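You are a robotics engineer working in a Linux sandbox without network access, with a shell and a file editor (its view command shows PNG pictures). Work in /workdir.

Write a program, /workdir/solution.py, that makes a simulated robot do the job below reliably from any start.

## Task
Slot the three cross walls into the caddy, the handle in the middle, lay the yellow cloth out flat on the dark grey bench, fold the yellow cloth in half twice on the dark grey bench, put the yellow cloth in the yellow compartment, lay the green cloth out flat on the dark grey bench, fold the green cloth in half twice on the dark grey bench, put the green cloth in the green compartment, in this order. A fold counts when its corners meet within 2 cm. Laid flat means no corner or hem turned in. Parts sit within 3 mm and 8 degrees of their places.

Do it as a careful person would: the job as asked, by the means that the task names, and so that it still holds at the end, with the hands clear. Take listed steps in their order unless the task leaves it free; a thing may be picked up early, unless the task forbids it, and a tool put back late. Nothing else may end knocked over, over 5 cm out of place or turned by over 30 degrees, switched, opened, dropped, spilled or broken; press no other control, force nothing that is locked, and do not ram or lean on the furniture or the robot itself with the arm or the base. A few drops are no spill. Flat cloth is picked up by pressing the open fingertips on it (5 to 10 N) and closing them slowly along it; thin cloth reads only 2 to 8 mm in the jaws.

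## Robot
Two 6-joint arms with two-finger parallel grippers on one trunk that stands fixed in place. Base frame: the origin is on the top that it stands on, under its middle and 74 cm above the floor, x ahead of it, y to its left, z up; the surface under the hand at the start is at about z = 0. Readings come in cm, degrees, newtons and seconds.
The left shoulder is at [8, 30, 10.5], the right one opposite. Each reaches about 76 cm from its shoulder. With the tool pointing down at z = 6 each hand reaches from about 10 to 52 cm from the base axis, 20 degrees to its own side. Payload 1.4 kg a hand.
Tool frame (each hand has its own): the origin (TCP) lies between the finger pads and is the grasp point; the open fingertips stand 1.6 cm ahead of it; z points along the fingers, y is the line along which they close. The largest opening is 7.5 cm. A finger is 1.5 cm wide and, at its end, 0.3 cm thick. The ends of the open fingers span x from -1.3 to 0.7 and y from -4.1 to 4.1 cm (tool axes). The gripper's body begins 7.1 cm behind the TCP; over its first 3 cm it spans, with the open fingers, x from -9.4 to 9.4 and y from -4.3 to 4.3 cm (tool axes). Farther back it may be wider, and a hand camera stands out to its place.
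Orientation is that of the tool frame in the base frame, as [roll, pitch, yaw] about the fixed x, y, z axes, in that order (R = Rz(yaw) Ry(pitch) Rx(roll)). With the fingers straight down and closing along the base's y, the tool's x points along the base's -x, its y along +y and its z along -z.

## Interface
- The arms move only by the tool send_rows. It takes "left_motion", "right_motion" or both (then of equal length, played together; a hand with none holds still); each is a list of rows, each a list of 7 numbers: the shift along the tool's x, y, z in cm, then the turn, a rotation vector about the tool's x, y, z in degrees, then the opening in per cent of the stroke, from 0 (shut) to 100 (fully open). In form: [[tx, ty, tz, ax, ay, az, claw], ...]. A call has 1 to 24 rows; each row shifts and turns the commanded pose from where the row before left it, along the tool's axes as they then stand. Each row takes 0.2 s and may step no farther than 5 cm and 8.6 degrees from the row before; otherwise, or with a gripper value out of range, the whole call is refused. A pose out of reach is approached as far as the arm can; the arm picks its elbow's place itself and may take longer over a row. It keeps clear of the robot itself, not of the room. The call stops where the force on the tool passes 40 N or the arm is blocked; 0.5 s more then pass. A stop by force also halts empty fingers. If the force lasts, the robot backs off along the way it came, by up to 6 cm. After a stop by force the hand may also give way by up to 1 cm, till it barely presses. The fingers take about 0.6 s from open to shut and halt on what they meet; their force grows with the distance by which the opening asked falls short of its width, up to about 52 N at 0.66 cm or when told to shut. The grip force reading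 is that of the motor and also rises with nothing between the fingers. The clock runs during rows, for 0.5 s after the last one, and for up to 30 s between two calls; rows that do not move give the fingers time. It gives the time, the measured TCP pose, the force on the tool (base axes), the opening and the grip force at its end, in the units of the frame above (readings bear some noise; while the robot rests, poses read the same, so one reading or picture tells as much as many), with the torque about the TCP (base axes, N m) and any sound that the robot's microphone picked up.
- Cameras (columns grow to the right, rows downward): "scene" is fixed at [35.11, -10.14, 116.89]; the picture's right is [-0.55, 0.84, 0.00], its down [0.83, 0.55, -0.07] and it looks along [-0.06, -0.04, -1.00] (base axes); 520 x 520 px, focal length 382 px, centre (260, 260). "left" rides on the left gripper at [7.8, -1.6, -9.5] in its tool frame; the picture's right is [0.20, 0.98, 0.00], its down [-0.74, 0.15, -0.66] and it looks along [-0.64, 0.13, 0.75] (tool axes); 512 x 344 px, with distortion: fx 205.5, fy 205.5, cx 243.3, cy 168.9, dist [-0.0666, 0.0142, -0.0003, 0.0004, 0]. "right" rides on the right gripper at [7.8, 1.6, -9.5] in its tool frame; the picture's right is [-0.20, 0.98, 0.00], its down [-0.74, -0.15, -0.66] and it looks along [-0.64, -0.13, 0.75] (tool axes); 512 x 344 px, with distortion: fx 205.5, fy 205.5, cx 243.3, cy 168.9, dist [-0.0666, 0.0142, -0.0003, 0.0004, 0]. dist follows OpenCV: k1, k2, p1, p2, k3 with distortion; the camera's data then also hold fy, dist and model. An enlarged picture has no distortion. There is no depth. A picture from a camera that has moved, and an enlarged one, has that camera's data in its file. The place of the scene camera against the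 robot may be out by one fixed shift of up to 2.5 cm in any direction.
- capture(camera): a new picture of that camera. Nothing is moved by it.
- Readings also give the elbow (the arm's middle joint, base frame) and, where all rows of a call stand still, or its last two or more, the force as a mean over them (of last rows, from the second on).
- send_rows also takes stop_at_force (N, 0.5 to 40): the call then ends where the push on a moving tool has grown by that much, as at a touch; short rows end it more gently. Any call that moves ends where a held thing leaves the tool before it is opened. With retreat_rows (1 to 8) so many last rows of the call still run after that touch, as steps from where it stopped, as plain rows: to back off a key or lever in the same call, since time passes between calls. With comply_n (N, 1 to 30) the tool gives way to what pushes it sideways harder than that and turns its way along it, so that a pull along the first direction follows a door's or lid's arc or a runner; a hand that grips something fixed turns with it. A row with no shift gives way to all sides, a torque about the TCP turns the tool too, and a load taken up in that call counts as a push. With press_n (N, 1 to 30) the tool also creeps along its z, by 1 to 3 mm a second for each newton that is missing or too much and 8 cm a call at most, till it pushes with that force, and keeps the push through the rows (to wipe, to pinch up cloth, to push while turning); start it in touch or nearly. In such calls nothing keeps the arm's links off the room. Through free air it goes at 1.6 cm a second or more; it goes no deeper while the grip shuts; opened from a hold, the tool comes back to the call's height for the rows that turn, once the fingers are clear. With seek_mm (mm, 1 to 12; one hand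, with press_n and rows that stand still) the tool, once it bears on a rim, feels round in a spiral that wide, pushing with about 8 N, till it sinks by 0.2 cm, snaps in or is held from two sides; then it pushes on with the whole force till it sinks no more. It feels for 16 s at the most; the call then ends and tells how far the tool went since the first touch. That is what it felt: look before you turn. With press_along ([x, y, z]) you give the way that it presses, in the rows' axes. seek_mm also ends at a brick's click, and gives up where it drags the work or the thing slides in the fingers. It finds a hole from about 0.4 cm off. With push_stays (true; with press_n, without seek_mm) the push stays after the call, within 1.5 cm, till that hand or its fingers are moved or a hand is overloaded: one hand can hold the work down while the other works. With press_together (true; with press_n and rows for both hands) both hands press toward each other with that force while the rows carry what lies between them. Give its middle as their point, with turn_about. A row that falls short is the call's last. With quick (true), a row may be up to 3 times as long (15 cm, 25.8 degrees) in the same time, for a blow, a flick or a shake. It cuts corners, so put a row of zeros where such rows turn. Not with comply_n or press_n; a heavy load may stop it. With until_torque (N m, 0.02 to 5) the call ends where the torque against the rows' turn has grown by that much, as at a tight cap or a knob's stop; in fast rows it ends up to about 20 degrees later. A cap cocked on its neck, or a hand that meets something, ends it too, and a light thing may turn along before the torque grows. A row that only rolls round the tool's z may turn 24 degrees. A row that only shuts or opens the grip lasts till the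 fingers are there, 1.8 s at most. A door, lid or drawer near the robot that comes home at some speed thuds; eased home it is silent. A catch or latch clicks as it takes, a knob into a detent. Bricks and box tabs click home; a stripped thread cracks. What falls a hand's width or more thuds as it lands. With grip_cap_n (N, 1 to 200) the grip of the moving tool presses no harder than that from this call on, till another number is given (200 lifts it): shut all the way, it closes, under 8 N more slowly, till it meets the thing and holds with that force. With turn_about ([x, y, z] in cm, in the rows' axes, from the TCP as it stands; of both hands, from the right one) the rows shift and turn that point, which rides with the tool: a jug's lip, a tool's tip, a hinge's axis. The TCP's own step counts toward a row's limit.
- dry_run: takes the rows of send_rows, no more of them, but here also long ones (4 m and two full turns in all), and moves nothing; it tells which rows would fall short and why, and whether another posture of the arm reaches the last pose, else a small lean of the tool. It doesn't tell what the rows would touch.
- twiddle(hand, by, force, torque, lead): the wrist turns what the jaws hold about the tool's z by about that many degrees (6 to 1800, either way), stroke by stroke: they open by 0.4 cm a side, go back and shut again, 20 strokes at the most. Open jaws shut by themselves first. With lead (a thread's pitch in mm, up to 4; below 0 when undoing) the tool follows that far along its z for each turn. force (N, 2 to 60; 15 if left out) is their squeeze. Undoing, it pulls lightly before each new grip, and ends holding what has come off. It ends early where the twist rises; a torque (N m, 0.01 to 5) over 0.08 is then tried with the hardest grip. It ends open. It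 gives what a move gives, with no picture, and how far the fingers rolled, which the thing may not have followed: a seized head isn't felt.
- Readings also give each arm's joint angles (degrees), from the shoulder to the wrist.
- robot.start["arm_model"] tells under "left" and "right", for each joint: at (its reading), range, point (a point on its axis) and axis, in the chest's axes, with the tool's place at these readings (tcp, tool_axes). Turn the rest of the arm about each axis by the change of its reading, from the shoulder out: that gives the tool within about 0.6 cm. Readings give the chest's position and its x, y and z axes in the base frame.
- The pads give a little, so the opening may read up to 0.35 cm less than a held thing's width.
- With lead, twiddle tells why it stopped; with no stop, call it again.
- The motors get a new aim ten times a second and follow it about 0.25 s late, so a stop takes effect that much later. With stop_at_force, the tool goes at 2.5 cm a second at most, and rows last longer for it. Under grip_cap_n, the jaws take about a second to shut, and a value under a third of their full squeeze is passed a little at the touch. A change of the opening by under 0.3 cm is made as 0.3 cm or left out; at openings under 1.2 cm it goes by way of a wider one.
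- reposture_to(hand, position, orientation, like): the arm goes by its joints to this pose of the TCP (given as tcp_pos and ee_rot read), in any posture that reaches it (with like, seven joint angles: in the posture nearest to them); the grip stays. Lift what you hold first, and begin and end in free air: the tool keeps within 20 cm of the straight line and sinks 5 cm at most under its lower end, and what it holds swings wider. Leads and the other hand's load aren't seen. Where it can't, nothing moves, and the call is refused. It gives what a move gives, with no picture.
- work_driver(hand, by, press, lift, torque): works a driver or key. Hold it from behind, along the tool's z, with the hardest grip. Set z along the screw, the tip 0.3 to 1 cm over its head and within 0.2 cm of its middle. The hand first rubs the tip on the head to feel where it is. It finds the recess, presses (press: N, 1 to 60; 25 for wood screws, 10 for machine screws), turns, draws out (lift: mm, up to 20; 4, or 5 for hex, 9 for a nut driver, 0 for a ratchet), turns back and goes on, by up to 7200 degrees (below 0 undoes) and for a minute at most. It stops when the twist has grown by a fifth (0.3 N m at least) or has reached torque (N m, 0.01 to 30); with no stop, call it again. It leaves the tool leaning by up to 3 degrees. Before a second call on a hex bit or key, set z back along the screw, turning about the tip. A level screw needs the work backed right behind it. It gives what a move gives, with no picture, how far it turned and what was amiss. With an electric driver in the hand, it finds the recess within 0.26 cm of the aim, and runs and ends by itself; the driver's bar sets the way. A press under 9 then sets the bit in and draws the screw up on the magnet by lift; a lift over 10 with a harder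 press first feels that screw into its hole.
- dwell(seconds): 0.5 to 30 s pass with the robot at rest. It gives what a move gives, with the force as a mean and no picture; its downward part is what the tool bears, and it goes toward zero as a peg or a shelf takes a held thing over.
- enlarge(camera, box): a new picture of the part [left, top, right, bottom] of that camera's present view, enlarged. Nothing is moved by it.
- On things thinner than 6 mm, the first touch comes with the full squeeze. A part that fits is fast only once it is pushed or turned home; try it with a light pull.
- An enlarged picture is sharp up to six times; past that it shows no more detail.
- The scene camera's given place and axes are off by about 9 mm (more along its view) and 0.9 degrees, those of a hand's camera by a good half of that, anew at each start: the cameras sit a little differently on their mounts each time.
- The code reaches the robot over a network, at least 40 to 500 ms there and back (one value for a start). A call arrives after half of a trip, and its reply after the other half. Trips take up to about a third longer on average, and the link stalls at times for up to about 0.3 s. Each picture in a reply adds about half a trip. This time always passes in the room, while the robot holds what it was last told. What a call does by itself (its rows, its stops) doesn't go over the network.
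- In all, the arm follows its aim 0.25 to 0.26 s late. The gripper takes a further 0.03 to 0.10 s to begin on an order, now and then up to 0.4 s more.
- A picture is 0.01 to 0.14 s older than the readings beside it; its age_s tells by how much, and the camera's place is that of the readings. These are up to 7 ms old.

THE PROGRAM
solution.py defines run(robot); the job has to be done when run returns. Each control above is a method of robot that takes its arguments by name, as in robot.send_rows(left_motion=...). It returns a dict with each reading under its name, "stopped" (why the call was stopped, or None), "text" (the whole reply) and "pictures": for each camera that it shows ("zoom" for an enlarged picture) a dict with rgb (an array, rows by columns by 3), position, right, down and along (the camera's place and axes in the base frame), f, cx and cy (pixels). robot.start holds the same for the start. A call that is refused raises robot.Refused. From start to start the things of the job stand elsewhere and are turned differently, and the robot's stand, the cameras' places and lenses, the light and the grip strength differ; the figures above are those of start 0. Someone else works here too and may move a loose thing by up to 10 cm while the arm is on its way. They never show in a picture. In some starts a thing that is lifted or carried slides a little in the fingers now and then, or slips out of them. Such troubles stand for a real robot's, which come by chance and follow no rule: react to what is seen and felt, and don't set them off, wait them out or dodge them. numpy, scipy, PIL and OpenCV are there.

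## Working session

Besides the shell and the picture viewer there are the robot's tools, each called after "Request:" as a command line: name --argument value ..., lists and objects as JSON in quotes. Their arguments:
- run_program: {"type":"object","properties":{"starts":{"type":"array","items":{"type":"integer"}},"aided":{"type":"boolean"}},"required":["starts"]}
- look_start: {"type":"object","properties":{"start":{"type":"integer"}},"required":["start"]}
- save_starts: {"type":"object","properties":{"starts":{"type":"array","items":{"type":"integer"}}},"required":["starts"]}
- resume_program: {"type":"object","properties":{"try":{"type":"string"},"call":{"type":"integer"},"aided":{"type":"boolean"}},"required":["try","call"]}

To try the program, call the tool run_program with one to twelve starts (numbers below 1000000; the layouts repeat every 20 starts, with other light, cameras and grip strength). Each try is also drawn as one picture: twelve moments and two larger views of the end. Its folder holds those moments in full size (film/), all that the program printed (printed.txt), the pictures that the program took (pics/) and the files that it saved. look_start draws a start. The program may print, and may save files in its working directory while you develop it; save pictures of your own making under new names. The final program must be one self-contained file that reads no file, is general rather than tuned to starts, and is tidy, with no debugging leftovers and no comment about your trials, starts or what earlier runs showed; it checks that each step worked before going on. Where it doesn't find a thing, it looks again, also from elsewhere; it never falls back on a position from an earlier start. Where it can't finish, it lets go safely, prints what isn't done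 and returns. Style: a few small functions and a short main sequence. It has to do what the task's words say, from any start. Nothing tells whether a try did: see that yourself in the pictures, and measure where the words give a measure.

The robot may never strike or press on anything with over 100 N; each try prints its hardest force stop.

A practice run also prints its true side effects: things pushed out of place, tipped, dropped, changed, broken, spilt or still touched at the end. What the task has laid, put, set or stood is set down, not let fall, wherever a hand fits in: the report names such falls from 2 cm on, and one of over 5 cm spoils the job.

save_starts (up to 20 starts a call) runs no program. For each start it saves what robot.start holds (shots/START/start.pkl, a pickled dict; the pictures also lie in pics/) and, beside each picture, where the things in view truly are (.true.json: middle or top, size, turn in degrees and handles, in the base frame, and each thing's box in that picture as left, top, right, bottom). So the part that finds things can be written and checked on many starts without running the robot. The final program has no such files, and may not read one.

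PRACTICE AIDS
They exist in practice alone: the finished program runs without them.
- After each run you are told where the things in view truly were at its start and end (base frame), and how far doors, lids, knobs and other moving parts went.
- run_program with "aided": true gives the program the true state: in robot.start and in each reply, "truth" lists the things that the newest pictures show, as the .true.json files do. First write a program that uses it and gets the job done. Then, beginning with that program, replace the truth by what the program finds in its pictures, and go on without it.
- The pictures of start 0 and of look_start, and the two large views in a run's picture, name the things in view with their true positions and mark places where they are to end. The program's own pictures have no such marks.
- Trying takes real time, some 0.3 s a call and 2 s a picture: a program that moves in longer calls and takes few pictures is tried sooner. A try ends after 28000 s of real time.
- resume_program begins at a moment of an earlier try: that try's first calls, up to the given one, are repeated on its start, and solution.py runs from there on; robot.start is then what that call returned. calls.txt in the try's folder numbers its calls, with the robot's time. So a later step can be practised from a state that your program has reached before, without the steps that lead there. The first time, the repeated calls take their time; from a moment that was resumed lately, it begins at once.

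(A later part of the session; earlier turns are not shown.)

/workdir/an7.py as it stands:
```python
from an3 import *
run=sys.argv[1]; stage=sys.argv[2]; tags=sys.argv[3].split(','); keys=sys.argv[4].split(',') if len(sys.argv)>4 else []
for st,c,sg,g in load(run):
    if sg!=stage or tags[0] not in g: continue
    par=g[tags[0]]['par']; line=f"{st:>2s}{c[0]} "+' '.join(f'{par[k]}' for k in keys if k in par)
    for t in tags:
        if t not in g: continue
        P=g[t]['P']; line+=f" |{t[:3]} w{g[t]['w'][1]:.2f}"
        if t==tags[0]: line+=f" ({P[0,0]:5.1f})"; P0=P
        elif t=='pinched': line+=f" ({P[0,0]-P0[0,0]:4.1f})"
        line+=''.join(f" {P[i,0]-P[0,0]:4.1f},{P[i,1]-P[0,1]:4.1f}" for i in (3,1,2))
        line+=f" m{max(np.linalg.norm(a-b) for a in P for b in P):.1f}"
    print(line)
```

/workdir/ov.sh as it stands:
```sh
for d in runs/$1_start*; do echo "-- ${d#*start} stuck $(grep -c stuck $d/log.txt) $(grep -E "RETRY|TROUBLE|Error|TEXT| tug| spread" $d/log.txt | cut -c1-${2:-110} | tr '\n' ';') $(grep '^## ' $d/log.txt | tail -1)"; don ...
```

Request:
run_program --starts '[164,165,166,167,168,169,170,171,172,173,174,175]' --aided true

```text
start 164: the program ran to its end; ended at 1098 s after 560 calls; force stops 0; side effects: none; picture: runs/081_start164/film.png
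truly, at the start (base frame, cm): end wall middle [25.0, -26.5, 2.3], turned -143.0 degrees; handle wall middle [23.1, -24.0, 3.6], turned -143.0 degrees; end wall middle [21.2, -21.4, 2.3], turned -143.0 degrees; yellow cloth middle [36.0, -59.9, 0.1], its own corners [[51.4, -73.6, 0.1], [49.8, -45.5, 0.1], [21.4, -46.7, 0.1], [23.1, -74.8, 0.3]], 100% lying open; yellow compartment top [35.4, 5.5, 0.5], turned 90.0 degrees; green cloth middle [8.8, -65.7, 0.1], its own corners [[23.9, -79.7, 0.1], [22.9, -51.7, 0.2], [-5.5, -52.2, 0.1], [-4.4, -80.3, 0.1]], 100% lying open; green compartment top [16.6, 5.5, 0.5], turned 90.0 degrees; wall rest middle [23.1, -24.0, 0.8], turned 127.0 degrees; cloth caddy middle [26.0, 5.5, 2.0], turned 90.0 degrees
truly, at the end (base frame, cm): end wall middle [44.9, 5.4, 2.3], turned -90.0 degrees; handle wall middle [26.1, 5.4, 3.6], turned -90.0 degrees; end wall middle [7.3, 5.5, 2.3], turned -90.0 degrees; yellow cloth middle [35.0, 5.2, 0.8], its own corners [[42.2, -1.7, 0.7], [41.6, -1.7, 0.8], [41.1, -1.1, 0.9], [41.5, -1.0, 0.6]], 27% lying open; dark grey bench top [13.5, -29.0, 0.0], turned 90.0 degrees; yellow compartment top [35.5, 5.4, 0.5], turned 90.0 degrees; green cloth middle [16.8, 5.2, 0.8], its own corners [[24.0, -1.8, 0.8], [23.5, -1.7, 0.8], [23.0, -0.6, 1.3], [23.4, -1.0, 0.6]], 28% lying open; green compartment top [16.7, 5.4, 0.5], turned 90.0 degrees; cloth caddy middle [26.1, 5.4, 2.0], turned 90.0 degrees; wall rest middle [23.4, -23.7, 0.8], turned 127.0 degrees; wipes carton middle [-13.0, 24.0, 5.5], turned 86.0 degrees
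All done.

start 165: the program ran to its end; ended at 951 s after 527 calls; force stops 0; side effects: none; picture: runs/081_start165/film.png
truly, at the start (base frame, cm): end wall middle [32.7, -21.4, 2.3], turned -143.0 degrees; handle wall middle [30.7, -18.9, 3.6], turned -143.0 degrees; end wall middle [28.8, -16.3, 2.3], turned -143.0 degrees; yellow cloth middle [34.2, -58.8, 0.0], its own corners [[49.8, -72.3, 0.1], [47.8, -44.3, 0.1], [19.5, -45.8, 0.1], [21.5, -73.8, 0.1]], 100% lying open; dark grey bench top [13.5, -29.0, 0.0], turned 90.0 degrees; yellow compartment top [35.4, 5.5, 0.5], turned 90.0 degrees; green cloth middle [7.6, -63.2, 0.1], its own corners [[24.2, -75.3, 0.1], [19.9, -47.5, 0.2], [-8.2, -51.5, 0.1], [-3.8, -79.3, 0.1]], 100% lying open; green compartment top [16.6, 5.5, 0.5], turned 90.0 degrees; wall rest middle [30.7, -18.9, 0.8], turned 127.0 degrees; cloth caddy middle [26.0, 5.5, 2.0], turned 90.0 degrees
truly, at the end (base frame, cm): end wall middle [44.7, 5.4, 2.3], turned -90.0 degrees; handle wall middle [26.0, 5.4, 3.6], turned -90.0 degrees; end wall middle [7.2, 5.5, 2.3], turned -90.0 degrees; yellow cloth middle [34.8, 5.1, 0.8], its own corners [[41.0, -2.5, 0.7], [41.1, -2.3, 0.9], [40.9, -1.7, 1.2], [40.4, -1.5, 0.6]], 28% lying open; dark grey bench top [13.5, -29.0, 0.0], turned 90.0 degrees; yellow compartment top [35.3, 5.5, 0.5], turned 90.0 degrees; green cloth middle [17.3, 5.2, 0.9], its own corners [[24.5, -1.7, 0.7], [24.0, -1.8, 1.1], [23.8, -1.0, 1.6], [23.9, -0.6, 0.6]], 27% lying open; green compartment top [16.5, 5.5, 0.5], turned 90.0 degrees; cloth caddy middle [25.9, 5.5, 2.0], turned 90.0 degrees; wall rest middle [30.5, -18.5, 0.8], turned 127.0 degrees
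All done.

start 166: the program ran to its end; ended at 1085 s after 556 calls; force stops 0; side effects: none; picture: runs/081_start166/film.png
truly, at the start (base frame, cm): end wall middle [26.0, -22.8, 2.3], turned 165.0 degrees; handle wall middle [26.8, -19.7, 3.6], turned 165.0 degrees; end wall middle [27.6, -16.6, 2.3], turned 165.0 degrees; yellow cloth middle [35.5, -66.4, 0.0], its own corners [[47.2, -83.4, 0.1], [52.4, -55.7, 0.1], [24.5, -50.1, 0.1], [19.4, -77.7, 0.1]], 100% lying open; dark grey bench top [13.5, -29.0, 0.0], turned 90.0 degrees; yellow compartment top [35.4, 5.5, 0.5], turned 90.0 degrees; green cloth middle [9.3, -65.5, 0.1], its own corners [[21.0, -82.5, 0.1], [26.2, -54.8, 0.1], [-1.6, -49.2, 0.1], [-6.8, -76.8, 0.1]], 100% lying open; green compartment top [16.6, 5.5, 0.5], turned 90.0 degrees; wall rest middle [26.8, -19.7, 0.8], turned 75.0 degrees; cloth caddy middle [26.0, 5.5, 2.0], turned 90.0 degrees
truly, at the end (base frame, cm): end wall middle [44.7, 5.4, 2.3], turned -90.0 degrees; handle wall middle [25.9, 5.4, 3.6], turned -90.0 degrees; end wall middle [7.1, 5.5, 2.3], turned -90.0 degrees; yellow cloth middle [36.1, 5.6, 1.0], its own corners [[43.2, -1.7, 0.6], [41.9, -2.1, 1.0], [42.2, -0.2, 0.9], [41.1, -1.4, 0.6]], 26% lying open; dark grey bench top [13.5, -29.0, 0.0], turned 90.0 degrees; yellow compartment top [35.3, 5.5, 0.5], turned 90.0 degrees; green cloth middle [17.3, 5.1, 0.9], its own corners [[24.3, -2.0, 0.9], [23.9, -1.7, 1.0], [23.3, -1.4, 1.2], [23.7, -1.0, 0.6]], 27% lying open; green compartment top [16.5, 5.5, 0.5], turned 90.0 degrees; cloth caddy middle [25.9, 5.5, 2.0], turned 90.0 degrees; wall rest middle [26.7, -19.8, 0.8], turned 75.0 degrees
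All done.

start 167: the program ran to its end; ended at 1079 s after 519 calls; force stops 0; side effects: none; picture: runs/081_start167/film.png
truly, at the start (base frame, cm): end wall middle [27.3, -17.7, 2.3], turned -145.0 degrees; handle wall middle [25.5, -15.1, 3.6], turned -145.0 degrees; end wall middle [23.7, -12.5, 2.3], turned -145.0 degrees; yellow cloth middle [35.9, -66.9, 0.1], its own corners [[48.9, -82.9, 0.1], [51.8, -54.9, 0.1], [23.7, -51.5, 0.1], [20.8, -79.5, 0.3]], 100% lying open; dark grey bench top [13.5, -29.0, 0.0], turned 90.0 degrees; yellow compartment top [35.4, 5.5, 0.5], turned 90.0 degrees; green cloth middle [10.4, -60.7, 0.1], its own corners [[24.0, -76.2, 0.1], [25.9, -48.1, 0.1], [-2.4, -45.8, 0.1], [-4.2, -73.8, 0.1]], 100% lying open; green compartment top [16.6, 5.5, 0.5], turned 90.0 degrees; wall rest middle [25.5, -15.1, 0.8], turned 125.0 degrees; cloth caddy middle [26.0, 5.5, 2.0], turned 90.0 degrees
truly, at the end (base frame, cm): end wall middle [44.7, 5.4, 2.3], turned -90.0 degrees; handle wall middle [25.9, 5.5, 3.6], turned -90.0 degrees; end wall middle [7.1, 5.6, 2.3], turned -90.0 degrees; yellow cloth middle [34.7, 5.3, 0.8], its own corners [[41.8, -1.7, 0.7], [41.3, -1.6, 1.1], [40.8, -1.0, 1.5], [41.2, -0.9, 0.6]], 27% lying open; dark grey bench top [13.5, -29.0, 0.0], turned 90.0 degrees; yellow compartment top [35.3, 5.5, 0.5], turned 90.0 degrees; green cloth middle [16.5, 5.7, 0.9], its own corners [[21.8, -2.0, 0.8], [23.7, -1.5, 0.7], [23.6, -0.3, 1.5], [21.2, -0.8, 0.6]], 28% lying open; green compartment top [16.5, 5.5, 0.5], turned 90.0 degrees; cloth caddy middle [25.9, 5.5, 2.0], turned 90.0 degrees
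All done.

start 168: the program ran to its end; ended at 1371 s after 802 calls; force stops 0; side effects: none; picture: runs/081_start168/film.png
truly, at the start (base frame, cm): end wall middle [22.8, -17.9, 2.3], turned -157.0 degrees; handle wall middle [21.5, -15.0, 3.6], turned -157.0 degrees; end wall middle [20.3, -12.0, 2.3], turned -157.0 degrees; yellow cloth middle [38.1, -58.9, 0.0], its own corners [[50.6, -75.3, 0.1], [53.5, -47.5, -2.2], [26.4, -43.1, 0.1], [22.6, -71.0, 0.1]], 100% lying open; dark grey bench top [13.5, -29.0, 0.0], turned 90.0 degrees; yellow compartment top [35.4, 5.5, 0.5], turned 90.0 degrees; green cloth middle [11.3, -68.4, 0.1], its own corners [[24.4, -84.3, 0.1], [27.2, -56.3, 0.1], [-1.0, -53.1, 0.1], [-3.7, -81.1, 0.1]], 100% lying open; green compartment top [16.6, 5.5, 0.5], turned 90.0 degrees; wall rest middle [21.5, -15.0, 0.8], turned 113.0 degrees; cloth caddy middle [26.0, 5.5, 2.0], turned 90.0 degrees
truly, at the end (base frame, cm): end wall middle [6.9, 5.9, 2.3], turned -90.0 degrees; handle wall middle [25.6, 5.9, 3.6], turned -90.0 degrees; end wall middle [44.4, 6.0, 2.3], turned -90.0 degrees; yellow cloth middle [34.7, 5.7, 0.9], its own corners [[40.8, -2.1, 0.7], [40.6, -1.9, 1.1], [40.5, -1.0, 1.7], [40.4, -1.1, 0.6]], 27% lying open; dark grey bench top [13.5, -29.0, 0.0], turned 90.0 degrees; yellow compartment top [35.0, 6.0, 0.5], turned 90.0 degrees; green cloth middle [36.2, -25.3, 0.9], its own corners [[41.0, -30.9, 1.3], [46.2, -17.3, 1.5], [42.4, -30.7, 0.1], [37.8, -31.5, 1.0]], 32% lying open; green compartment top [16.2, 5.9, 0.5], turned 90.0 degrees; cloth caddy middle [25.6, 5.9, 2.0], turned 90.0 degrees
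Gave up: the green cloth could not be laid flat. Not done: fold and put away the green cloth, put the wall rest back, draw the hands clear

start 169: the program ran to its end; ended at 1115 s after 524 calls; force stops 0; side effects: none; picture: runs/081_start169/film.png
truly, at the start (base frame, cm): end wall middle [23.6, -17.8, 2.3], turned -176.0 degrees; handle wall middle [23.4, -14.6, 3.6], turned -176.0 degrees; end wall middle [23.2, -11.4, 2.3], turned -176.0 degrees; yellow cloth middle [38.0, -60.6, 0.0], its own corners [[48.3, -78.5, 0.1], [53.4, -51.4, -3.7], [28.5, -43.4, 0.1], [21.0, -70.5, 0.1]], 100% lying open; yellow compartment top [35.4, 5.5, 0.5], turned 90.0 degrees; green cloth middle [13.1, -61.0, 0.1], its own corners [[27.7, -75.6, 0.1], [27.8, -47.5, 0.2], [-0.6, -46.9, 0.1], [-0.7, -75.0, 0.1]], 100% lying open; green compartment top [16.6, 5.5, 0.5], turned 90.0 degrees; wall rest middle [23.4, -14.6, 0.8], turned 94.0 degrees; cloth caddy middle [26.0, 5.5, 2.0], turned 90.0 degrees
truly, at the end (base frame, cm): end wall middle [44.8, 5.6, 2.3], turned -90.0 degrees; handle wall middle [26.0, 5.5, 3.6], turned -90.0 degrees; end wall middle [7.2, 5.5, 2.3], turned -90.0 degrees; yellow cloth middle [35.0, 5.0, 0.8], its own corners [[41.4, -2.6, 0.7], [41.4, -2.3, 0.8], [41.3, -1.4, 1.4], [41.0, -1.3, 0.6]], 27% lying open; dark grey bench top [13.5, -29.0, 0.0], turned 90.0 degrees; yellow compartment top [35.4, 5.5, 0.5], turned 90.0 degrees; green cloth middle [16.5, 5.2, 0.8], its own corners [[23.6, -1.8, 0.8], [22.8, -1.9, 1.2], [22.4, -1.1, 1.7], [22.9, -0.9, 0.6]], 27% lying open; green compartment top [16.6, 5.5, 0.5], turned 90.0 degrees; cloth caddy middle [26.0, 5.5, 2.0], turned 90.0 degrees
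All done.

start 170: the program ran to its end; ended at 975 s after 532 calls; force stops 0; side effects: none; picture: runs/081_start170/film.png
truly, at the start (base frame, cm): end wall middle [29.4, -23.1, 2.3], turned 174.0 degrees; handle wall middle [29.7, -19.9, 3.6], turned 174.0 degrees; end wall middle [30.1, -16.8, 2.3], turned 174.0 degrees; yellow cloth middle [39.0, -66.0, 0.0], its own corners [[52.2, -81.9, 0.1], [53.2, -54.0, -3.0], [26.7, -50.7, 0.1], [24.0, -78.7, 0.3]], 100% lying open; yellow compartment top [35.4, 5.5, 0.5], turned 90.0 degrees; green cloth middle [12.1, -60.5, 0.1], its own corners [[24.0, -77.3, 0.2], [28.8, -49.6, 0.1], [1.0, -44.3, 0.1], [-3.8, -72.0, 0.1]], 100% lying open; green compartment top [16.6, 5.5, 0.5], turned 90.0 degrees; wall rest middle [29.7, -19.9, 0.8], turned 84.0 degrees; cloth caddy middle [26.0, 5.5, 2.0], turned 90.0 degrees
truly, at the end (base frame, cm): end wall middle [44.8, 5.4, 2.3], turned -90.0 degrees; handle wall middle [26.0, 5.4, 3.6], turned -90.0 degrees; end wall middle [7.2, 5.4, 2.3], turned -90.0 degrees; yellow cloth middle [35.1, 5.3, 0.8], its own corners [[41.8, -1.9, 0.7], [41.7, -1.8, 0.8], [41.1, -1.2, 1.0], [41.2, -1.2, 0.6]], 27% lying open; dark grey bench top [13.5, -29.0, 0.0], turned 90.0 degrees; yellow compartment top [35.4, 5.5, 0.5], turned 90.0 degrees; green cloth middle [16.6, 4.8, 0.9], its own corners [[23.7, -2.1, 0.7], [23.3, -2.2, 1.1], [23.0, -1.1, 1.8], [23.1, -1.2, 0.6]], 28% lying open; green compartment top [16.6, 5.5, 0.5], turned 90.0 degrees; cloth caddy middle [26.0, 5.5, 2.0], turned 90.0 degrees; wall rest middle [29.6, -19.8, 0.8], turned 84.0 degrees
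All done.

start 171: the program ran to its end; ended at 972 s after 593 calls; force stops 0; side effects: none; picture: runs/081_start171/film.png
truly, at the start (base frame, cm): end wall middle [31.4, -20.7, 2.3], turned 176.0 degrees; handle wall middle [31.6, -17.5, 3.6], turned 176.0 degrees; end wall middle [31.8, -14.3, 2.3], turned 176.0 degrees; yellow cloth middle [44.3, -66.8, 0.0], its own corners [[59.3, -79.3, -3.2], [57.0, -51.4, 0.1], [28.8, -54.8, 0.1], [32.7, -82.7, 0.1]], 100% lying open; yellow compartment top [40.4, 5.5, 0.5], turned 90.0 degrees; green cloth middle [16.2, -71.2, 0.1], its own corners [[34.1, -81.5, 0.3], [26.8, -54.3, 0.1], [-0.8, -61.3, 0.1], [6.6, -88.4, 0.1]], 100% lying open; green compartment top [21.6, 5.5, 0.5], turned 90.0 degrees; wall rest middle [31.6, -17.5, 0.8], turned 86.0 degrees; cloth caddy middle [31.0, 5.5, 2.0], turned 90.0 degrees
truly, at the end (base frame, cm): end wall middle [49.4, 5.5, 2.3], turned -90.0 degrees; handle wall middle [30.6, 5.6, 3.6], turned -90.0 degrees; end wall middle [11.8, 5.7, 2.3], turned -90.0 degrees; yellow cloth middle [30.6, -18.3, 0.2], its own corners [[47.7, -27.7, 0.1], [39.7, -4.2, 0.1], [14.1, -10.0, 0.1], [21.6, -35.4, 0.1]], 96% lying open; dark grey bench top [18.5, -29.0, 0.0], turned 90.0 degrees; yellow compartment top [40.0, 5.6, 0.5], turned 90.0 degrees; green cloth middle [16.2, -71.2, 0.0], its own corners [[34.1, -81.5, 0.1], [26.7, -54.3, 0.1], [-0.8, -61.3, 0.1], [6.6, -88.4, 0.1]], 100% lying open; green compartment top [21.2, 5.6, 0.5], turned 90.0 degrees; cloth caddy middle [30.6, 5.6, 2.0], turned 90.0 degrees; wipes carton middle [-8.0, 24.0, 5.5], turned 86.0 degrees
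Gave up: the yellow cloth could not be laid flat. Not done: fold and put away the yellow cloth, fold and put away the green cloth, put the wall rest back, draw the hands clear

start 172: the program ran to its end; ended at 1386 s after 678 calls; force stops 0; side effects: none; picture: runs/081_start172/film.png
truly, at the start (base frame, cm): end wall middle [31.0, -28.2, 2.3], turned -157.0 degrees; handle wall middle [29.8, -25.2, 3.6], turned -157.0 degrees; end wall middle [28.6, -22.3, 2.3], turned -157.0 degrees; yellow cloth middle [34.8, -60.8, 0.1], its own corners [[50.5, -73.8, 0.1], [48.0, -45.9, 0.1], [19.7, -48.5, 0.1], [22.5, -75.9, 0.3]], 100% lying open; dark grey bench top [13.5, -29.0, 0.0], turned 90.0 degrees; yellow compartment top [35.4, 5.5, 0.5], turned 90.0 degrees; green cloth middle [12.9, -63.9, 1.2], its own corners [[7.0, -74.7, 0.2], [21.0, -71.8, 0.1], [21.6, -55.2, 0.1], [2.6, -53.2, 0.1]], 43% lying open; green compartment top [16.6, 5.5, 0.5], turned 90.0 degrees; wall rest middle [29.8, -25.2, 0.8], turned 113.0 degrees; cloth caddy middle [26.0, 5.5, 2.0], turned 90.0 degrees
truly, at the end (base frame, cm): end wall middle [44.8, 5.4, 2.3], turned -90.0 degrees; handle wall middle [26.0, 5.6, 3.6], turned -90.0 degrees; end wall middle [7.2, 5.5, 2.3], turned -90.0 degrees; yellow cloth middle [35.6, 5.3, 0.8], its own corners [[42.2, -2.1, 0.7], [41.7, -2.0, 0.8], [41.0, -1.4, 1.2], [41.9, -1.1, 0.6]], 27% lying open; dark grey bench top [13.5, -29.0, 0.0], turned 90.0 degrees; yellow compartment top [35.4, 5.4, 0.5], turned 90.0 degrees; green cloth middle [15.8, 5.4, 0.9], its own corners [[22.1, -2.1, 0.7], [22.2, -2.0, 0.7], [21.4, -1.8, 1.1], [22.2, 0.8, 0.6]], 27% lying open; green compartment top [16.6, 5.5,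 0.5], turned 90.0 degrees; cloth caddy middle [26.0, 5.5, 2.0], turned 90.0 degrees; wall rest middle [29.3, -25.3, 0.8], turned 112.0 degrees
All done.

start 173: the program ran to its end; ended at 1526 s after 703 calls; force stops 0; side effects: none; picture: runs/081_start173/film.png
truly, at the start (base frame, cm): end wall middle [30.5, -18.9, 2.3], turned -151.0 degrees; handle wall middle [29.0, -16.1, 3.6], turned -151.0 degrees; end wall middle [27.4, -13.2, 2.3], turned -151.0 degrees; yellow cloth middle [39.6, -58.9, 0.1], its own corners [[54.4, -73.1, 0.1], [53.8, -45.0, 0.1], [25.4, -45.5, 0.1], [26.1, -72.8, 0.3]], 100% lying open; dark grey bench top [18.5, -29.0, 0.0], turned 90.0 degrees; yellow compartment top [40.4, 5.5, 0.5], turned 90.0 degrees; green cloth middle [17.9, -63.9, 1.2], its own corners [[12.0, -74.7, 0.2], [26.0, -71.8, 0.1], [26.5, -55.1, 0.1], [7.6, -53.2, 0.1]], 43% lying open; green compartment top [21.6, 5.5, 0.5], turned 90.0 degrees; wall rest middle [29.0, -16.1, 0.8], turned 119.0 degrees; cloth caddy middle [31.0, 5.5, 2.0], turned 90.0 degrees
truly, at the end (base frame, cm): end wall middle [49.8, 5.4, 2.3], turned -90.0 degrees; handle wall middle [31.0, 5.6, 3.6], turned -90.0 degrees; end wall middle [12.1, 5.6, 2.3], turned -90.0 degrees; yellow cloth middle [40.0, 5.2, 0.9], its own corners [[46.5, -2.3, 0.8], [46.2, -2.1, 1.1], [46.0, -1.4, 1.5], [46.0, -1.4, 0.6]], 27% lying open; dark grey bench top [18.5, -29.0, 0.0], turned 90.0 degrees; yellow compartment top [40.3, 5.5, 0.5], turned 90.0 degrees; green cloth middle [21.9, 4.9, 0.9], its own corners [[29.9, -1.7, 0.7], [29.4, -0.4, 0.6], [27.6, -1.6, 1.4], [28.0, -2.0, 0.8]], 30% lying open; green compartment top [21.5, 5.5, 0.5], turned 90.0 degrees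; cloth caddy middle [30.9, 5.5, 2.0], turned 90.0 degrees; wipes carton middle [-8.0, 24.0, 5.5], turned 86.0 degrees
All done.

start 174: the program ran to its end; ended at 1303 s after 583 calls; force stops 0; side effects: none; picture: runs/081_start174/film.png
truly, at the start (base frame, cm): end wall middle [27.7, -18.9, 2.3], turned -152.0 degrees; handle wall middle [26.2, -16.1, 3.6], turned -152.0 degrees; end wall middle [24.7, -13.3, 2.3], turned -152.0 degrees; yellow cloth middle [38.1, -68.7, 0.0], its own corners [[53.0, -83.0, -0.1], [52.4, -54.8, 0.1], [24.0, -55.0, 0.1], [24.7, -83.1, 0.3]], 100% lying open; dark grey bench top [13.5, -29.0, 0.0], turned 90.0 degrees; yellow compartment top [35.4, 5.5, 0.5], turned 90.0 degrees; green cloth middle [13.0, -62.0, 0.1], its own corners [[28.6, -75.5, 0.1], [26.6, -47.4, 0.1], [-1.8, -49.0, 0.1], [0.3, -77.1, 0.1]], 100% lying open; green compartment top [16.6, 5.5, 0.5], turned 90.0 degrees; wall rest middle [26.2, -16.1, 0.8], turned 118.0 degrees; cloth caddy middle [26.0, 5.5, 2.0], turned 90.0 degrees
truly, at the end (base frame, cm): end wall middle [44.7, 5.5, 2.3], turned -90.0 degrees; handle wall middle [26.0, 5.5, 3.6], turned -90.0 degrees; end wall middle [7.2, 5.5, 2.3], turned -90.0 degrees; yellow cloth middle [35.4, 5.5, 0.8], its own corners [[42.2, -1.8, 0.7], [41.7, -1.6, 1.0], [41.6, -0.8, 1.2], [41.6, -0.9, 0.6]], 27% lying open; dark grey bench top [13.5, -29.0, 0.0], turned 90.0 degrees; yellow compartment top [35.4, 5.5, 0.5], turned 90.0 degrees; green cloth middle [16.5, 5.3, 0.9], its own corners [[23.4, -2.0, 0.9], [22.5, -2.2, 1.2], [22.5, -1.2, 1.5], [22.7, -0.9, 0.6]], 27% lying open; green compartment top [16.6, 5.5, 0.5], turned 90.0 degrees; cloth caddy middle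 [26.0, 5.5, 2.0], turned 90.0 degrees; wipes carton middle [-13.0, 24.0, 5.5], turned 86.0 degrees
All done.

start 175: the program ran to its end; ended at 971 s after 546 calls; force stops 0; side effects: none; picture: runs/081_start175/film.png
truly, at the start (base frame, cm): end wall middle [33.8, -19.9, 2.3], turned -171.0 degrees; handle wall middle [33.3, -16.8, 3.6], turned -171.0 degrees; end wall middle [32.8, -13.6, 2.3], turned -171.0 degrees; yellow cloth middle [41.2, -69.5, 0.1], its own corners [[56.9, -82.9, 0.1], [54.7, -54.8, 0.1], [26.4, -56.6, 0.1], [28.6, -84.6, 0.3]], 100% lying open; dark grey bench top [18.5, -29.0, 0.0], turned 90.0 degrees; yellow compartment top [40.4, 5.5, 0.5], turned 90.0 degrees; green cloth middle [10.8, -62.6, 0.0], its own corners [[18.2, -81.9, 0.1], [29.6, -56.2, 0.1], [3.9, -44.2, 0.1], [-7.5, -70.0, 0.1]], 100% lying open; green compartment top [21.6, 5.5, 0.5], turned 90.0 degrees; wall rest middle [33.3, -16.8, 0.8], turned 99.0 degrees; cloth caddy middle [31.0, 5.5, 2.0], turned 90.0 degrees
truly, at the end (base frame, cm): end wall middle [49.8, 6.0, 2.3], turned -89.0 degrees; handle wall middle [31.0, 5.8, 3.6], turned -89.0 degrees; end wall middle [12.2, 5.5, 2.3], turned -89.0 degrees; yellow cloth middle [40.1, 6.0, 0.9], its own corners [[45.8, -2.0, 0.7], [45.7, -2.0, 0.9], [45.9, -0.7, 1.3], [45.3, -0.8, 0.6]], 28% lying open; dark grey bench top [18.5, -29.0, 0.0], turned 90.0 degrees; yellow compartment top [40.4, 5.9, 0.5], turned 91.0 degrees; green cloth middle [20.9, 5.6, 0.9], its own corners [[27.4, -1.9, 0.8], [27.0, -1.6, 1.2], [26.9, -0.9, 1.4], [26.9, -1.0, 0.6]], 27% lying open; green compartment top [21.6, 5.7, 0.5], turned 91.0 degrees; cloth caddy middle [31.0, 5.8, 2.0],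 turned 91.0 degrees; wipes carton middle [-8.0, 24.0, 5.5], turned 86.0 degrees
All done.
```

```bash
cd /workdir; bash ov.sh 081 90 | cut -c1-700; cat an3.py; python3 an7.py 081 twice before,pinched,down,ironed,done cap
```

```text
-- 164 stuck 1  ## end call 560 t=1097.7
-- 165 stuck 1  ## end call 527 t=951.3
-- 166 stuck 0 RETRY put_in Lost('the fingers did not get the cloth'); ## end call 556 t=1084.8
-- 167 stuck 0  ## end call 519 t=1078.9
-- 168 stuck 0 RETRY fold Lost('a corner of the yellow cloth is not where it was');RETRY fold Lost('the fold is not even'); spread [26.8 -9.4  0. ] [ 40.2 -10.8   0. ] angle 84; spread [ 41.  -13.8   0. ] [ 44.2 -26.8   0. ] angle 14;   TEXT 519 ['left hand out of reach, approached as far as the arm can: row 4 (row 4: the ;RETRY lay_flat Stopped('a pose was out of reach');   TEXT 523 ['left hand out of reach, approached as far as the arm can: row 7 (row 7: the ; spread [ 30.2 -12.4   0. ] [ 38. -32.   0.] angle 22; spread [ 37.6 -11.8   0. ] [ 47.6 -22.6   0. ] angle 43; spread [ 44.  -15.6   0. ] [ 44.  -29.8   0. ] angle 0;RETRY lay_flat Lost('the fingers did not get all the layers'); spre
-- 169 stuck 0  ## end call 524 t=1114.5
-- 170 stuck 0  ## end call 532 t=975.2
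-- 171 stuck 0    TEXT 210 ["right hand out of reach, approached as far as the arm can: row 19 (row 19: t;RETRY fold Stopped('a pose was out of reach'); spread [ 46.4 -20.6   0. ] [ 45. -34.   0.] angle -6;RETRY lay_flat Lost('a corner of the yellow cloth is not where it was'); spread [ 46.4 -20.6   0. ] [ 45. -34.   0.] angle -6;RETRY lay_flat Lost('a corner of the yellow cloth is not where it was'); spread [ 46.4 -20.6   0. ] [ 45. -34.   0.] angle -6;RETRY lay_flat Lost('a corner of the yellow cloth is not where it was'); spread [ 46.4 -20.6   0. ] [ 45. -34.   0.] angle -6;RETRY lay_flat Lost('a corner of the yellow cloth is not where it was'); spread [ 46.4 -20.6   0. ] [ 45. -34.   0.]
-- 172 stuck 0  tug [ 33.92 -10.06   0.  ]; tug [35.33 -8.26  0.  ]; tug [ 40.97 -43.43   0.  ]; spread [ 48.2 -15.8   0. ] [ 43.  -42.6   0. ] angle -11; tug [ 42.2  -37.95   0.  ]; tug [ 44.8  -38.75   0.  ];RETRY twice; ## end call 678 t=1386.2
-- 173 stuck 0  tug [ 41.88 -45.87   0.  ]; tug [ 51.34 -28.11   0.  ]; tug [ 53.94 -29.41   0.  ]; spread [ 48.8 -16.2   0. ] [ 41.4 -42.8   0. ] angle -16; spread [ 44.4 -11.8   0. ] [ 42.8 -39.    0. ] angle -3; ## end call 703 t=1526.1
-- 174 stuck 0 RETRY put_in Lost('the fingers did not get the cloth'); ## end call 583 t=1303.0
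-- 175 stuck 0  ## end call 546 t=971.2
import json,glob,sys,numpy as np,itertools
np.set_printoptions(precision=1,suppress=True,linewidth=200)
def load(run):
    for f in sorted(glob.glob(f'runs/{run}_start*/rec.jsonl')):
        G={}
        k=0
        for l in open(f):
            d=json.loads(l); d['P']=np.array(d['P'])
            if d['tag']=='before': k+=1
            G.setdefault((k,d['colour'],d['stage']),{})[d['tag']]=d
        for key,g in G.items(): yield f.split('/')[1][9:],key[1],key[2],g
def s(a): return ' '.join(f'{x:5.1f}' for x in np.ravel(a))
if __name__=='__main__':
  for st,c,stage,g in load(sys.argv[1]):
    if stage!=sys.argv[2] or 'before' not in g: continue
    P=g['before']['P']; o=np.lexsort((-P[:,1],-np.sign(P[:,0]))) 
    print(st,c,g['before']['par'],'n',g['before']['n'])
    for t in sys.argv[3].split(','):
        if t in g: d=g[t]; print(f'  {t:8s}','|'.join(s(p) for p in d['P'][o]),' T',s(d['tips'][0]),'|',s(d['tips'][1]),'w',d['w'])
164y 10 |bef w5.04 (-13.7)  0.5, 0.6 27.3, 0.1 27.4, 0.5 m27.4 |pin w0.54 (-0.1)  0.6, 0.6 26.4, 1.0 25.2, 0.9 m26.4 |dow w0.51  0.6, 0.8  5.3, 1.1  4.9, 1.4 m5.9 |iro w3.06  0.6, 0.7 -0.7, 0.6  0.1, 0.9 m1.3 |don w2.01  0.6, 0.7 -0.7, 0.6  0.1, 0.9 m1.3
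164g 10 |bef w5.01 (-13.6)  0.3, 0.9 27.6, 0.5 27.9, 0.9 m27.9 |pin w0.57 ( 0.0)  0.3, 0.9 26.3, 1.5 25.5, 1.7 m26.3 |dow w0.54  0.6, 0.9  5.5, 1.1  4.9, 1.5 m6.1 |iro w3.00  0.7, 0.9 -0.6, 0.6  0.5, 0.9 m1.3 |don w2.04  0.6, 0.9 -0.6, 0.5  0.4, 0.8 m1.3
165y 200 |bef w4.99 (-13.8)  0.2, 0.8 27.6, 0.1 27.6, 0.3 m27.6 |pin w0.32 ( 0.0)  0.2, 0.8 25.9, 0.6 24.8, 0.6 m26.0 |dow w0.30  0.5, 0.8  4.9, 0.9  4.3, 0.9 m5.7 |iro w3.01  0.5, 0.8 -1.2, 0.7 -0.5, 0.8 m1.7 |don w2.02  0.5, 0.9 -1.3, 0.7 -0.6, 0.8 m1.8
165g 200 |bef w4.99 (-14.1)  0.4, 0.7 27.8, 0.0 27.9, 0.4 m27.9 |pin w0.35 ( 0.0)  0.4, 0.7 25.1, 0.4 24.3, 0.5 m25.1 |dow w0.35  0.3, 1.0  3.4, 1.7  2.8, 1.9 m4.1 |iro w3.01  0.3, 1.0 -1.9, 1.5 -1.0, 1.7 m2.5 |don w2.05  0.3, 1.0 -1.9, 1.4 -1.0, 1.6 m2.4
166y 10 |bef w4.99 (-13.6)  1.6, 4.7 27.6, 0.8 27.1, 0.7 m27.6 |pin w0.32 ( 0.0)  1.6, 4.7 25.1, 1.6 23.8, 2.1 m25.1 |dow w0.31  1.8, 4.7  4.4, 1.5  2.8, 2.3 m5.0 |iro w3.01  1.8, 4.7 -1.4, 1.1  0.8, 0.7 m5.0 |don w2.02  1.8, 4.7 -1.3, 1.1  1.1, 0.4 m5.0
166g 200 |bef w4.99 (-14.4)  0.7, 0.7 28.0,-0.3 28.1,-0.1 m28.1 |pin w0.31 ( 0.0)  0.7, 0.6 26.2,-0.1 25.6, 0.2 m26.2 |dow w0.31  0.9, 0.7  5.0, 1.1  4.4, 1.2 m5.7 |iro w3.02  0.9, 0.7 -1.1, 0.5 -0.4, 0.9 m2.1 |don w2.02  0.9, 0.6 -1.1, 0.4 -0.6, 0.7 m2.0
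167y 200 |bef w5.02 (-13.8)  0.3, 0.9 27.9, 0.2 27.9, 0.7 m28.0 |pin w0.36 ( 0.0)  0.3, 0.9 25.3, 0.6 24.4, 0.7 m25.3 |dow w0.36  0.5, 0.8  4.7, 0.8  3.9, 1.0 m5.2 |iro w3.05  0.5, 0.8 -0.9, 0.5 -0.1, 0.8 m1.5 |don w1.97  0.5, 0.8 -1.1, 0.4 -0.2, 0.8 m1.6
167g 200 |bef w4.99 (-14.0)  0.4, 0.8 27.9,-0.1 28.0, 0.4 m28.0 |pin w0.34 ( 0.0)  0.4, 0.7 24.8, 0.3 24.0, 0.6 m24.8 |dow w0.31  0.8, 0.7  4.1, 0.9  3.6, 1.2 m4.5 |iro w3.00  0.8, 0.7 -1.4, 0.6 -0.2, 0.8 m2.3 |don w2.02  0.8, 0.7 -1.4, 0.6 -0.2, 0.9 m2.3
168y 200 |bef w5.00 (-13.8)  0.4, 0.6 27.6, 0.4 27.9, 0.8 m27.9 |pin w0.32 ( 0.0)  0.4, 0.6 25.2, 0.9 24.4, 0.9 m25.3 |dow w0.32  0.7, 0.7  4.7, 1.0  4.0, 1.0 m5.3 |iro w3.02  0.7, 0.7 -0.7, 0.5  0.1, 0.7 m1.5 |don w2.02  0.7, 0.7 -0.7, 0.5  0.1, 0.7 m1.5
168g 200 |bef w5.00 (-14.2)  0.7,-0.1 27.7,-0.4 28.6, 0.3 m28.6 |pin w1.12 (-0.1)  0.9,-0.2 24.1, 1.7 27.6, 1.1 m27.6 |dow w1.15  1.5, 0.0  2.5, 1.8 17.5,-3.7 m17.9 |iro w3.02  1.5, 0.1 -0.0, 1.9 17.4,-3.7 m18.3 |don w2.05  1.5, 0.1 -0.1, 1.9 17.4,-3.7 m18.4
169y 200 |bef w4.97 (-14.1)  0.5, 0.7 27.9,-0.0 28.3, 0.7 m28.3 |pin w0.35 ( 0.0)  0.5, 0.7 26.0, 0.2 25.0, 0.5 m26.0 |dow w0.35  0.9, 0.6  4.9, 0.6  4.2, 0.9 m5.5 |iro w3.02  0.9, 0.6 -1.1, 0.6 -0.2, 0.9 m2.0 |don w2.02  0.9, 0.6 -1.1, 0.6 -0.2, 0.9 m2.0
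169g 200 |bef w5.00 (-14.1)  0.7, 0.6 27.8,-0.1 27.9, 0.4 m27.9 |pin w0.35 ( 0.1)  0.6, 0.6 25.4, 0.1 24.7, 0.5 m25.4 |dow w0.32  0.8, 0.6  4.6, 1.1  3.9, 1.5 m5.0 |iro w3.00  0.8, 0.6 -0.7, 1.0  0.2, 1.4 m1.9 |don w2.02  0.8, 0.6 -0.7, 1.0  0.2, 1.3 m1.7
170y 200 |bef w4.99 (-13.8)  0.2, 0.9 27.6, 0.4 27.6, 0.7 m27.6 |pin w0.42 ( 0.0)  0.2, 0.9 26.3, 1.4 25.6, 1.8 m26.3 |dow w0.42  0.4, 0.8  5.4, 1.1  5.1, 1.5 m6.3 |iro w3.04  0.4, 0.8 -0.6, 0.3  0.2, 0.8 m1.1 |don w1.98  0.3, 0.9 -0.6, 0.2  0.2, 0.7 m1.1
170g 200 |bef w5.04 (-13.8)  0.1, 0.9 27.8, 0.5 27.8, 1.0 m27.9 |pin w0.40 ( 0.0)  0.1, 0.9 24.7, 0.6 23.9, 0.8 m24.7 |dow w0.38  0.2, 1.1  4.4, 1.0  3.7, 1.2 m5.1 |iro w3.03  0.2, 1.0 -1.1, 0.6  0.1, 1.0 m1.6 |don w1.99  0.2, 1.1 -1.1, 0.6  0.0, 0.9 m1.5
172y 10 |bef w5.00 (-14.3)  0.7, 0.4 28.2,-0.2 28.4, 0.2 m28.4 |pin w0.50 ( 0.0)  0.7, 0.4 26.6, 0.5 25.9, 0.8 m26.6 |dow w0.48  1.0, 0.4  5.2, 0.8  4.8, 1.1 m5.7 |iro w2.95  1.0, 0.4 -0.8, 0.4 -0.0, 0.8 m1.9 |don w1.96  0.9, 0.4 -0.9, 0.3 -0.0, 0.8 m1.8
172g 200 |bef w5.00 (-14.1)  1.1, 0.4 27.5,-0.3 28.8, 1.3 m28.8
172g 200 |bef w4.98 (-14.2)  1.3, 0.4 27.5, 0.8 28.0, 1.8 m28.1 |pin w0.22 ( 0.0)  1.4, 0.4 22.2, 1.6 23.9, 2.5 m24.2 |dow w0.22  1.5, 0.5  0.6, 1.4  2.4, 2.4 m5.3 |iro w3.01  1.6, 0.5 -0.4,-0.5 -0.5, 0.9 m2.3 |don w2.02  1.6, 0.5 -0.5,-0.5 -0.5, 0.8 m2.4
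173y 200 |bef w5.00 (-14.2)  0.3, 0.9 28.1, 0.2 28.2, 0.6 m28.2 |pin w0.32 ( 0.0)  0.4, 0.9 26.4, 0.5 24.9, 0.6 m26.4 |dow w0.32  0.4, 1.0  5.1, 0.9  4.2, 0.9 m5.7 |iro w3.02  0.4, 0.9 -0.4, 0.4  0.1, 0.8 m1.2 |don w1.99  0.3, 1.0 -0.5, 0.5  0.1, 0.9 m1.2
173g 200 |bef w4.98 (-14.3) 27.7,-0.1  1.1, 0.4 28.8, 1.0 m28.8 |pin w0.84 ( 0.0) 23.6, 1.7  1.1, 0.4 26.0, 0.7 m26.0 |dow w0.82  1.0, 1.9  1.2, 0.4  4.4, 1.8 m4.9 |iro w2.96 -1.6, 1.2  1.1, 0.4 -1.0, 1.6 m2.8 |don w1.97 -1.5, 1.2  1.1, 0.4 -1.0, 1.6 m2.7
174y 200 |bef w4.95 (-13.8)  0.6, 0.6 27.7, 0.1 27.9, 0.5 m27.9 |pin w0.39 (-0.0)  0.5, 0.7 25.5, 0.9 24.7, 1.0 m25.6 |dow w0.31  0.7, 0.8  4.8, 1.4  4.1, 1.5 m5.4 |iro w2.96  0.6, 0.7 -0.8, 0.9 -0.0, 1.2 m1.5 |don w1.95  0.6, 0.7 -0.8, 0.9 -0.0, 1.1 m1.5
174g 10 |bef w4.99 (-13.8)  0.5, 0.6 27.5, 0.0 27.6, 0.2 m27.6 |pin w0.62 ( 0.2)  0.5, 0.6 24.7, 0.4 24.0, 0.6 m24.7 |dow w0.55  0.2, 1.2  2.6, 2.2  2.2, 2.3 m3.8 |iro w3.00  0.2, 1.1 -2.2, 1.9 -1.0, 1.9 m2.9 |don w2.03  0.2, 1.2 -2.2, 1.9 -1.0, 1.9 m2.9
175y 200 |bef w5.02 (-13.6)  0.2, 1.0 27.8,-0.6 27.8,-0.5 m27.8 |pin w0.37 ( 0.0)  0.2, 1.0 26.0, 0.1 25.4, 0.2 m26.0 |dow w0.36  0.6, 0.9  4.8, 1.1  4.4, 1.1 m5.4 |iro w2.98  0.5, 0.9 -1.0, 0.7 -0.1, 0.9 m1.5 |don w2.02  0.6, 0.9 -1.0, 0.7  0.0, 0.9 m1.6
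175g 200 |bef w5.00 (-13.7)  0.2, 1.0 27.9, 0.4 27.8, 0.8 m27.9 |pin w0.31 ( 0.0)  0.2, 1.0 25.3, 1.2 24.6, 1.1 m25.3 |dow w0.30  0.3, 0.9  4.2, 1.7  3.7, 1.7 m4.9 |iro w3.02  0.3, 0.9 -1.1, 1.3 -0.3, 1.5 m1.9 |don w1.95  0.4, 0.9 -1.1, 1.3 -0.3, 1.4 m1.8
```

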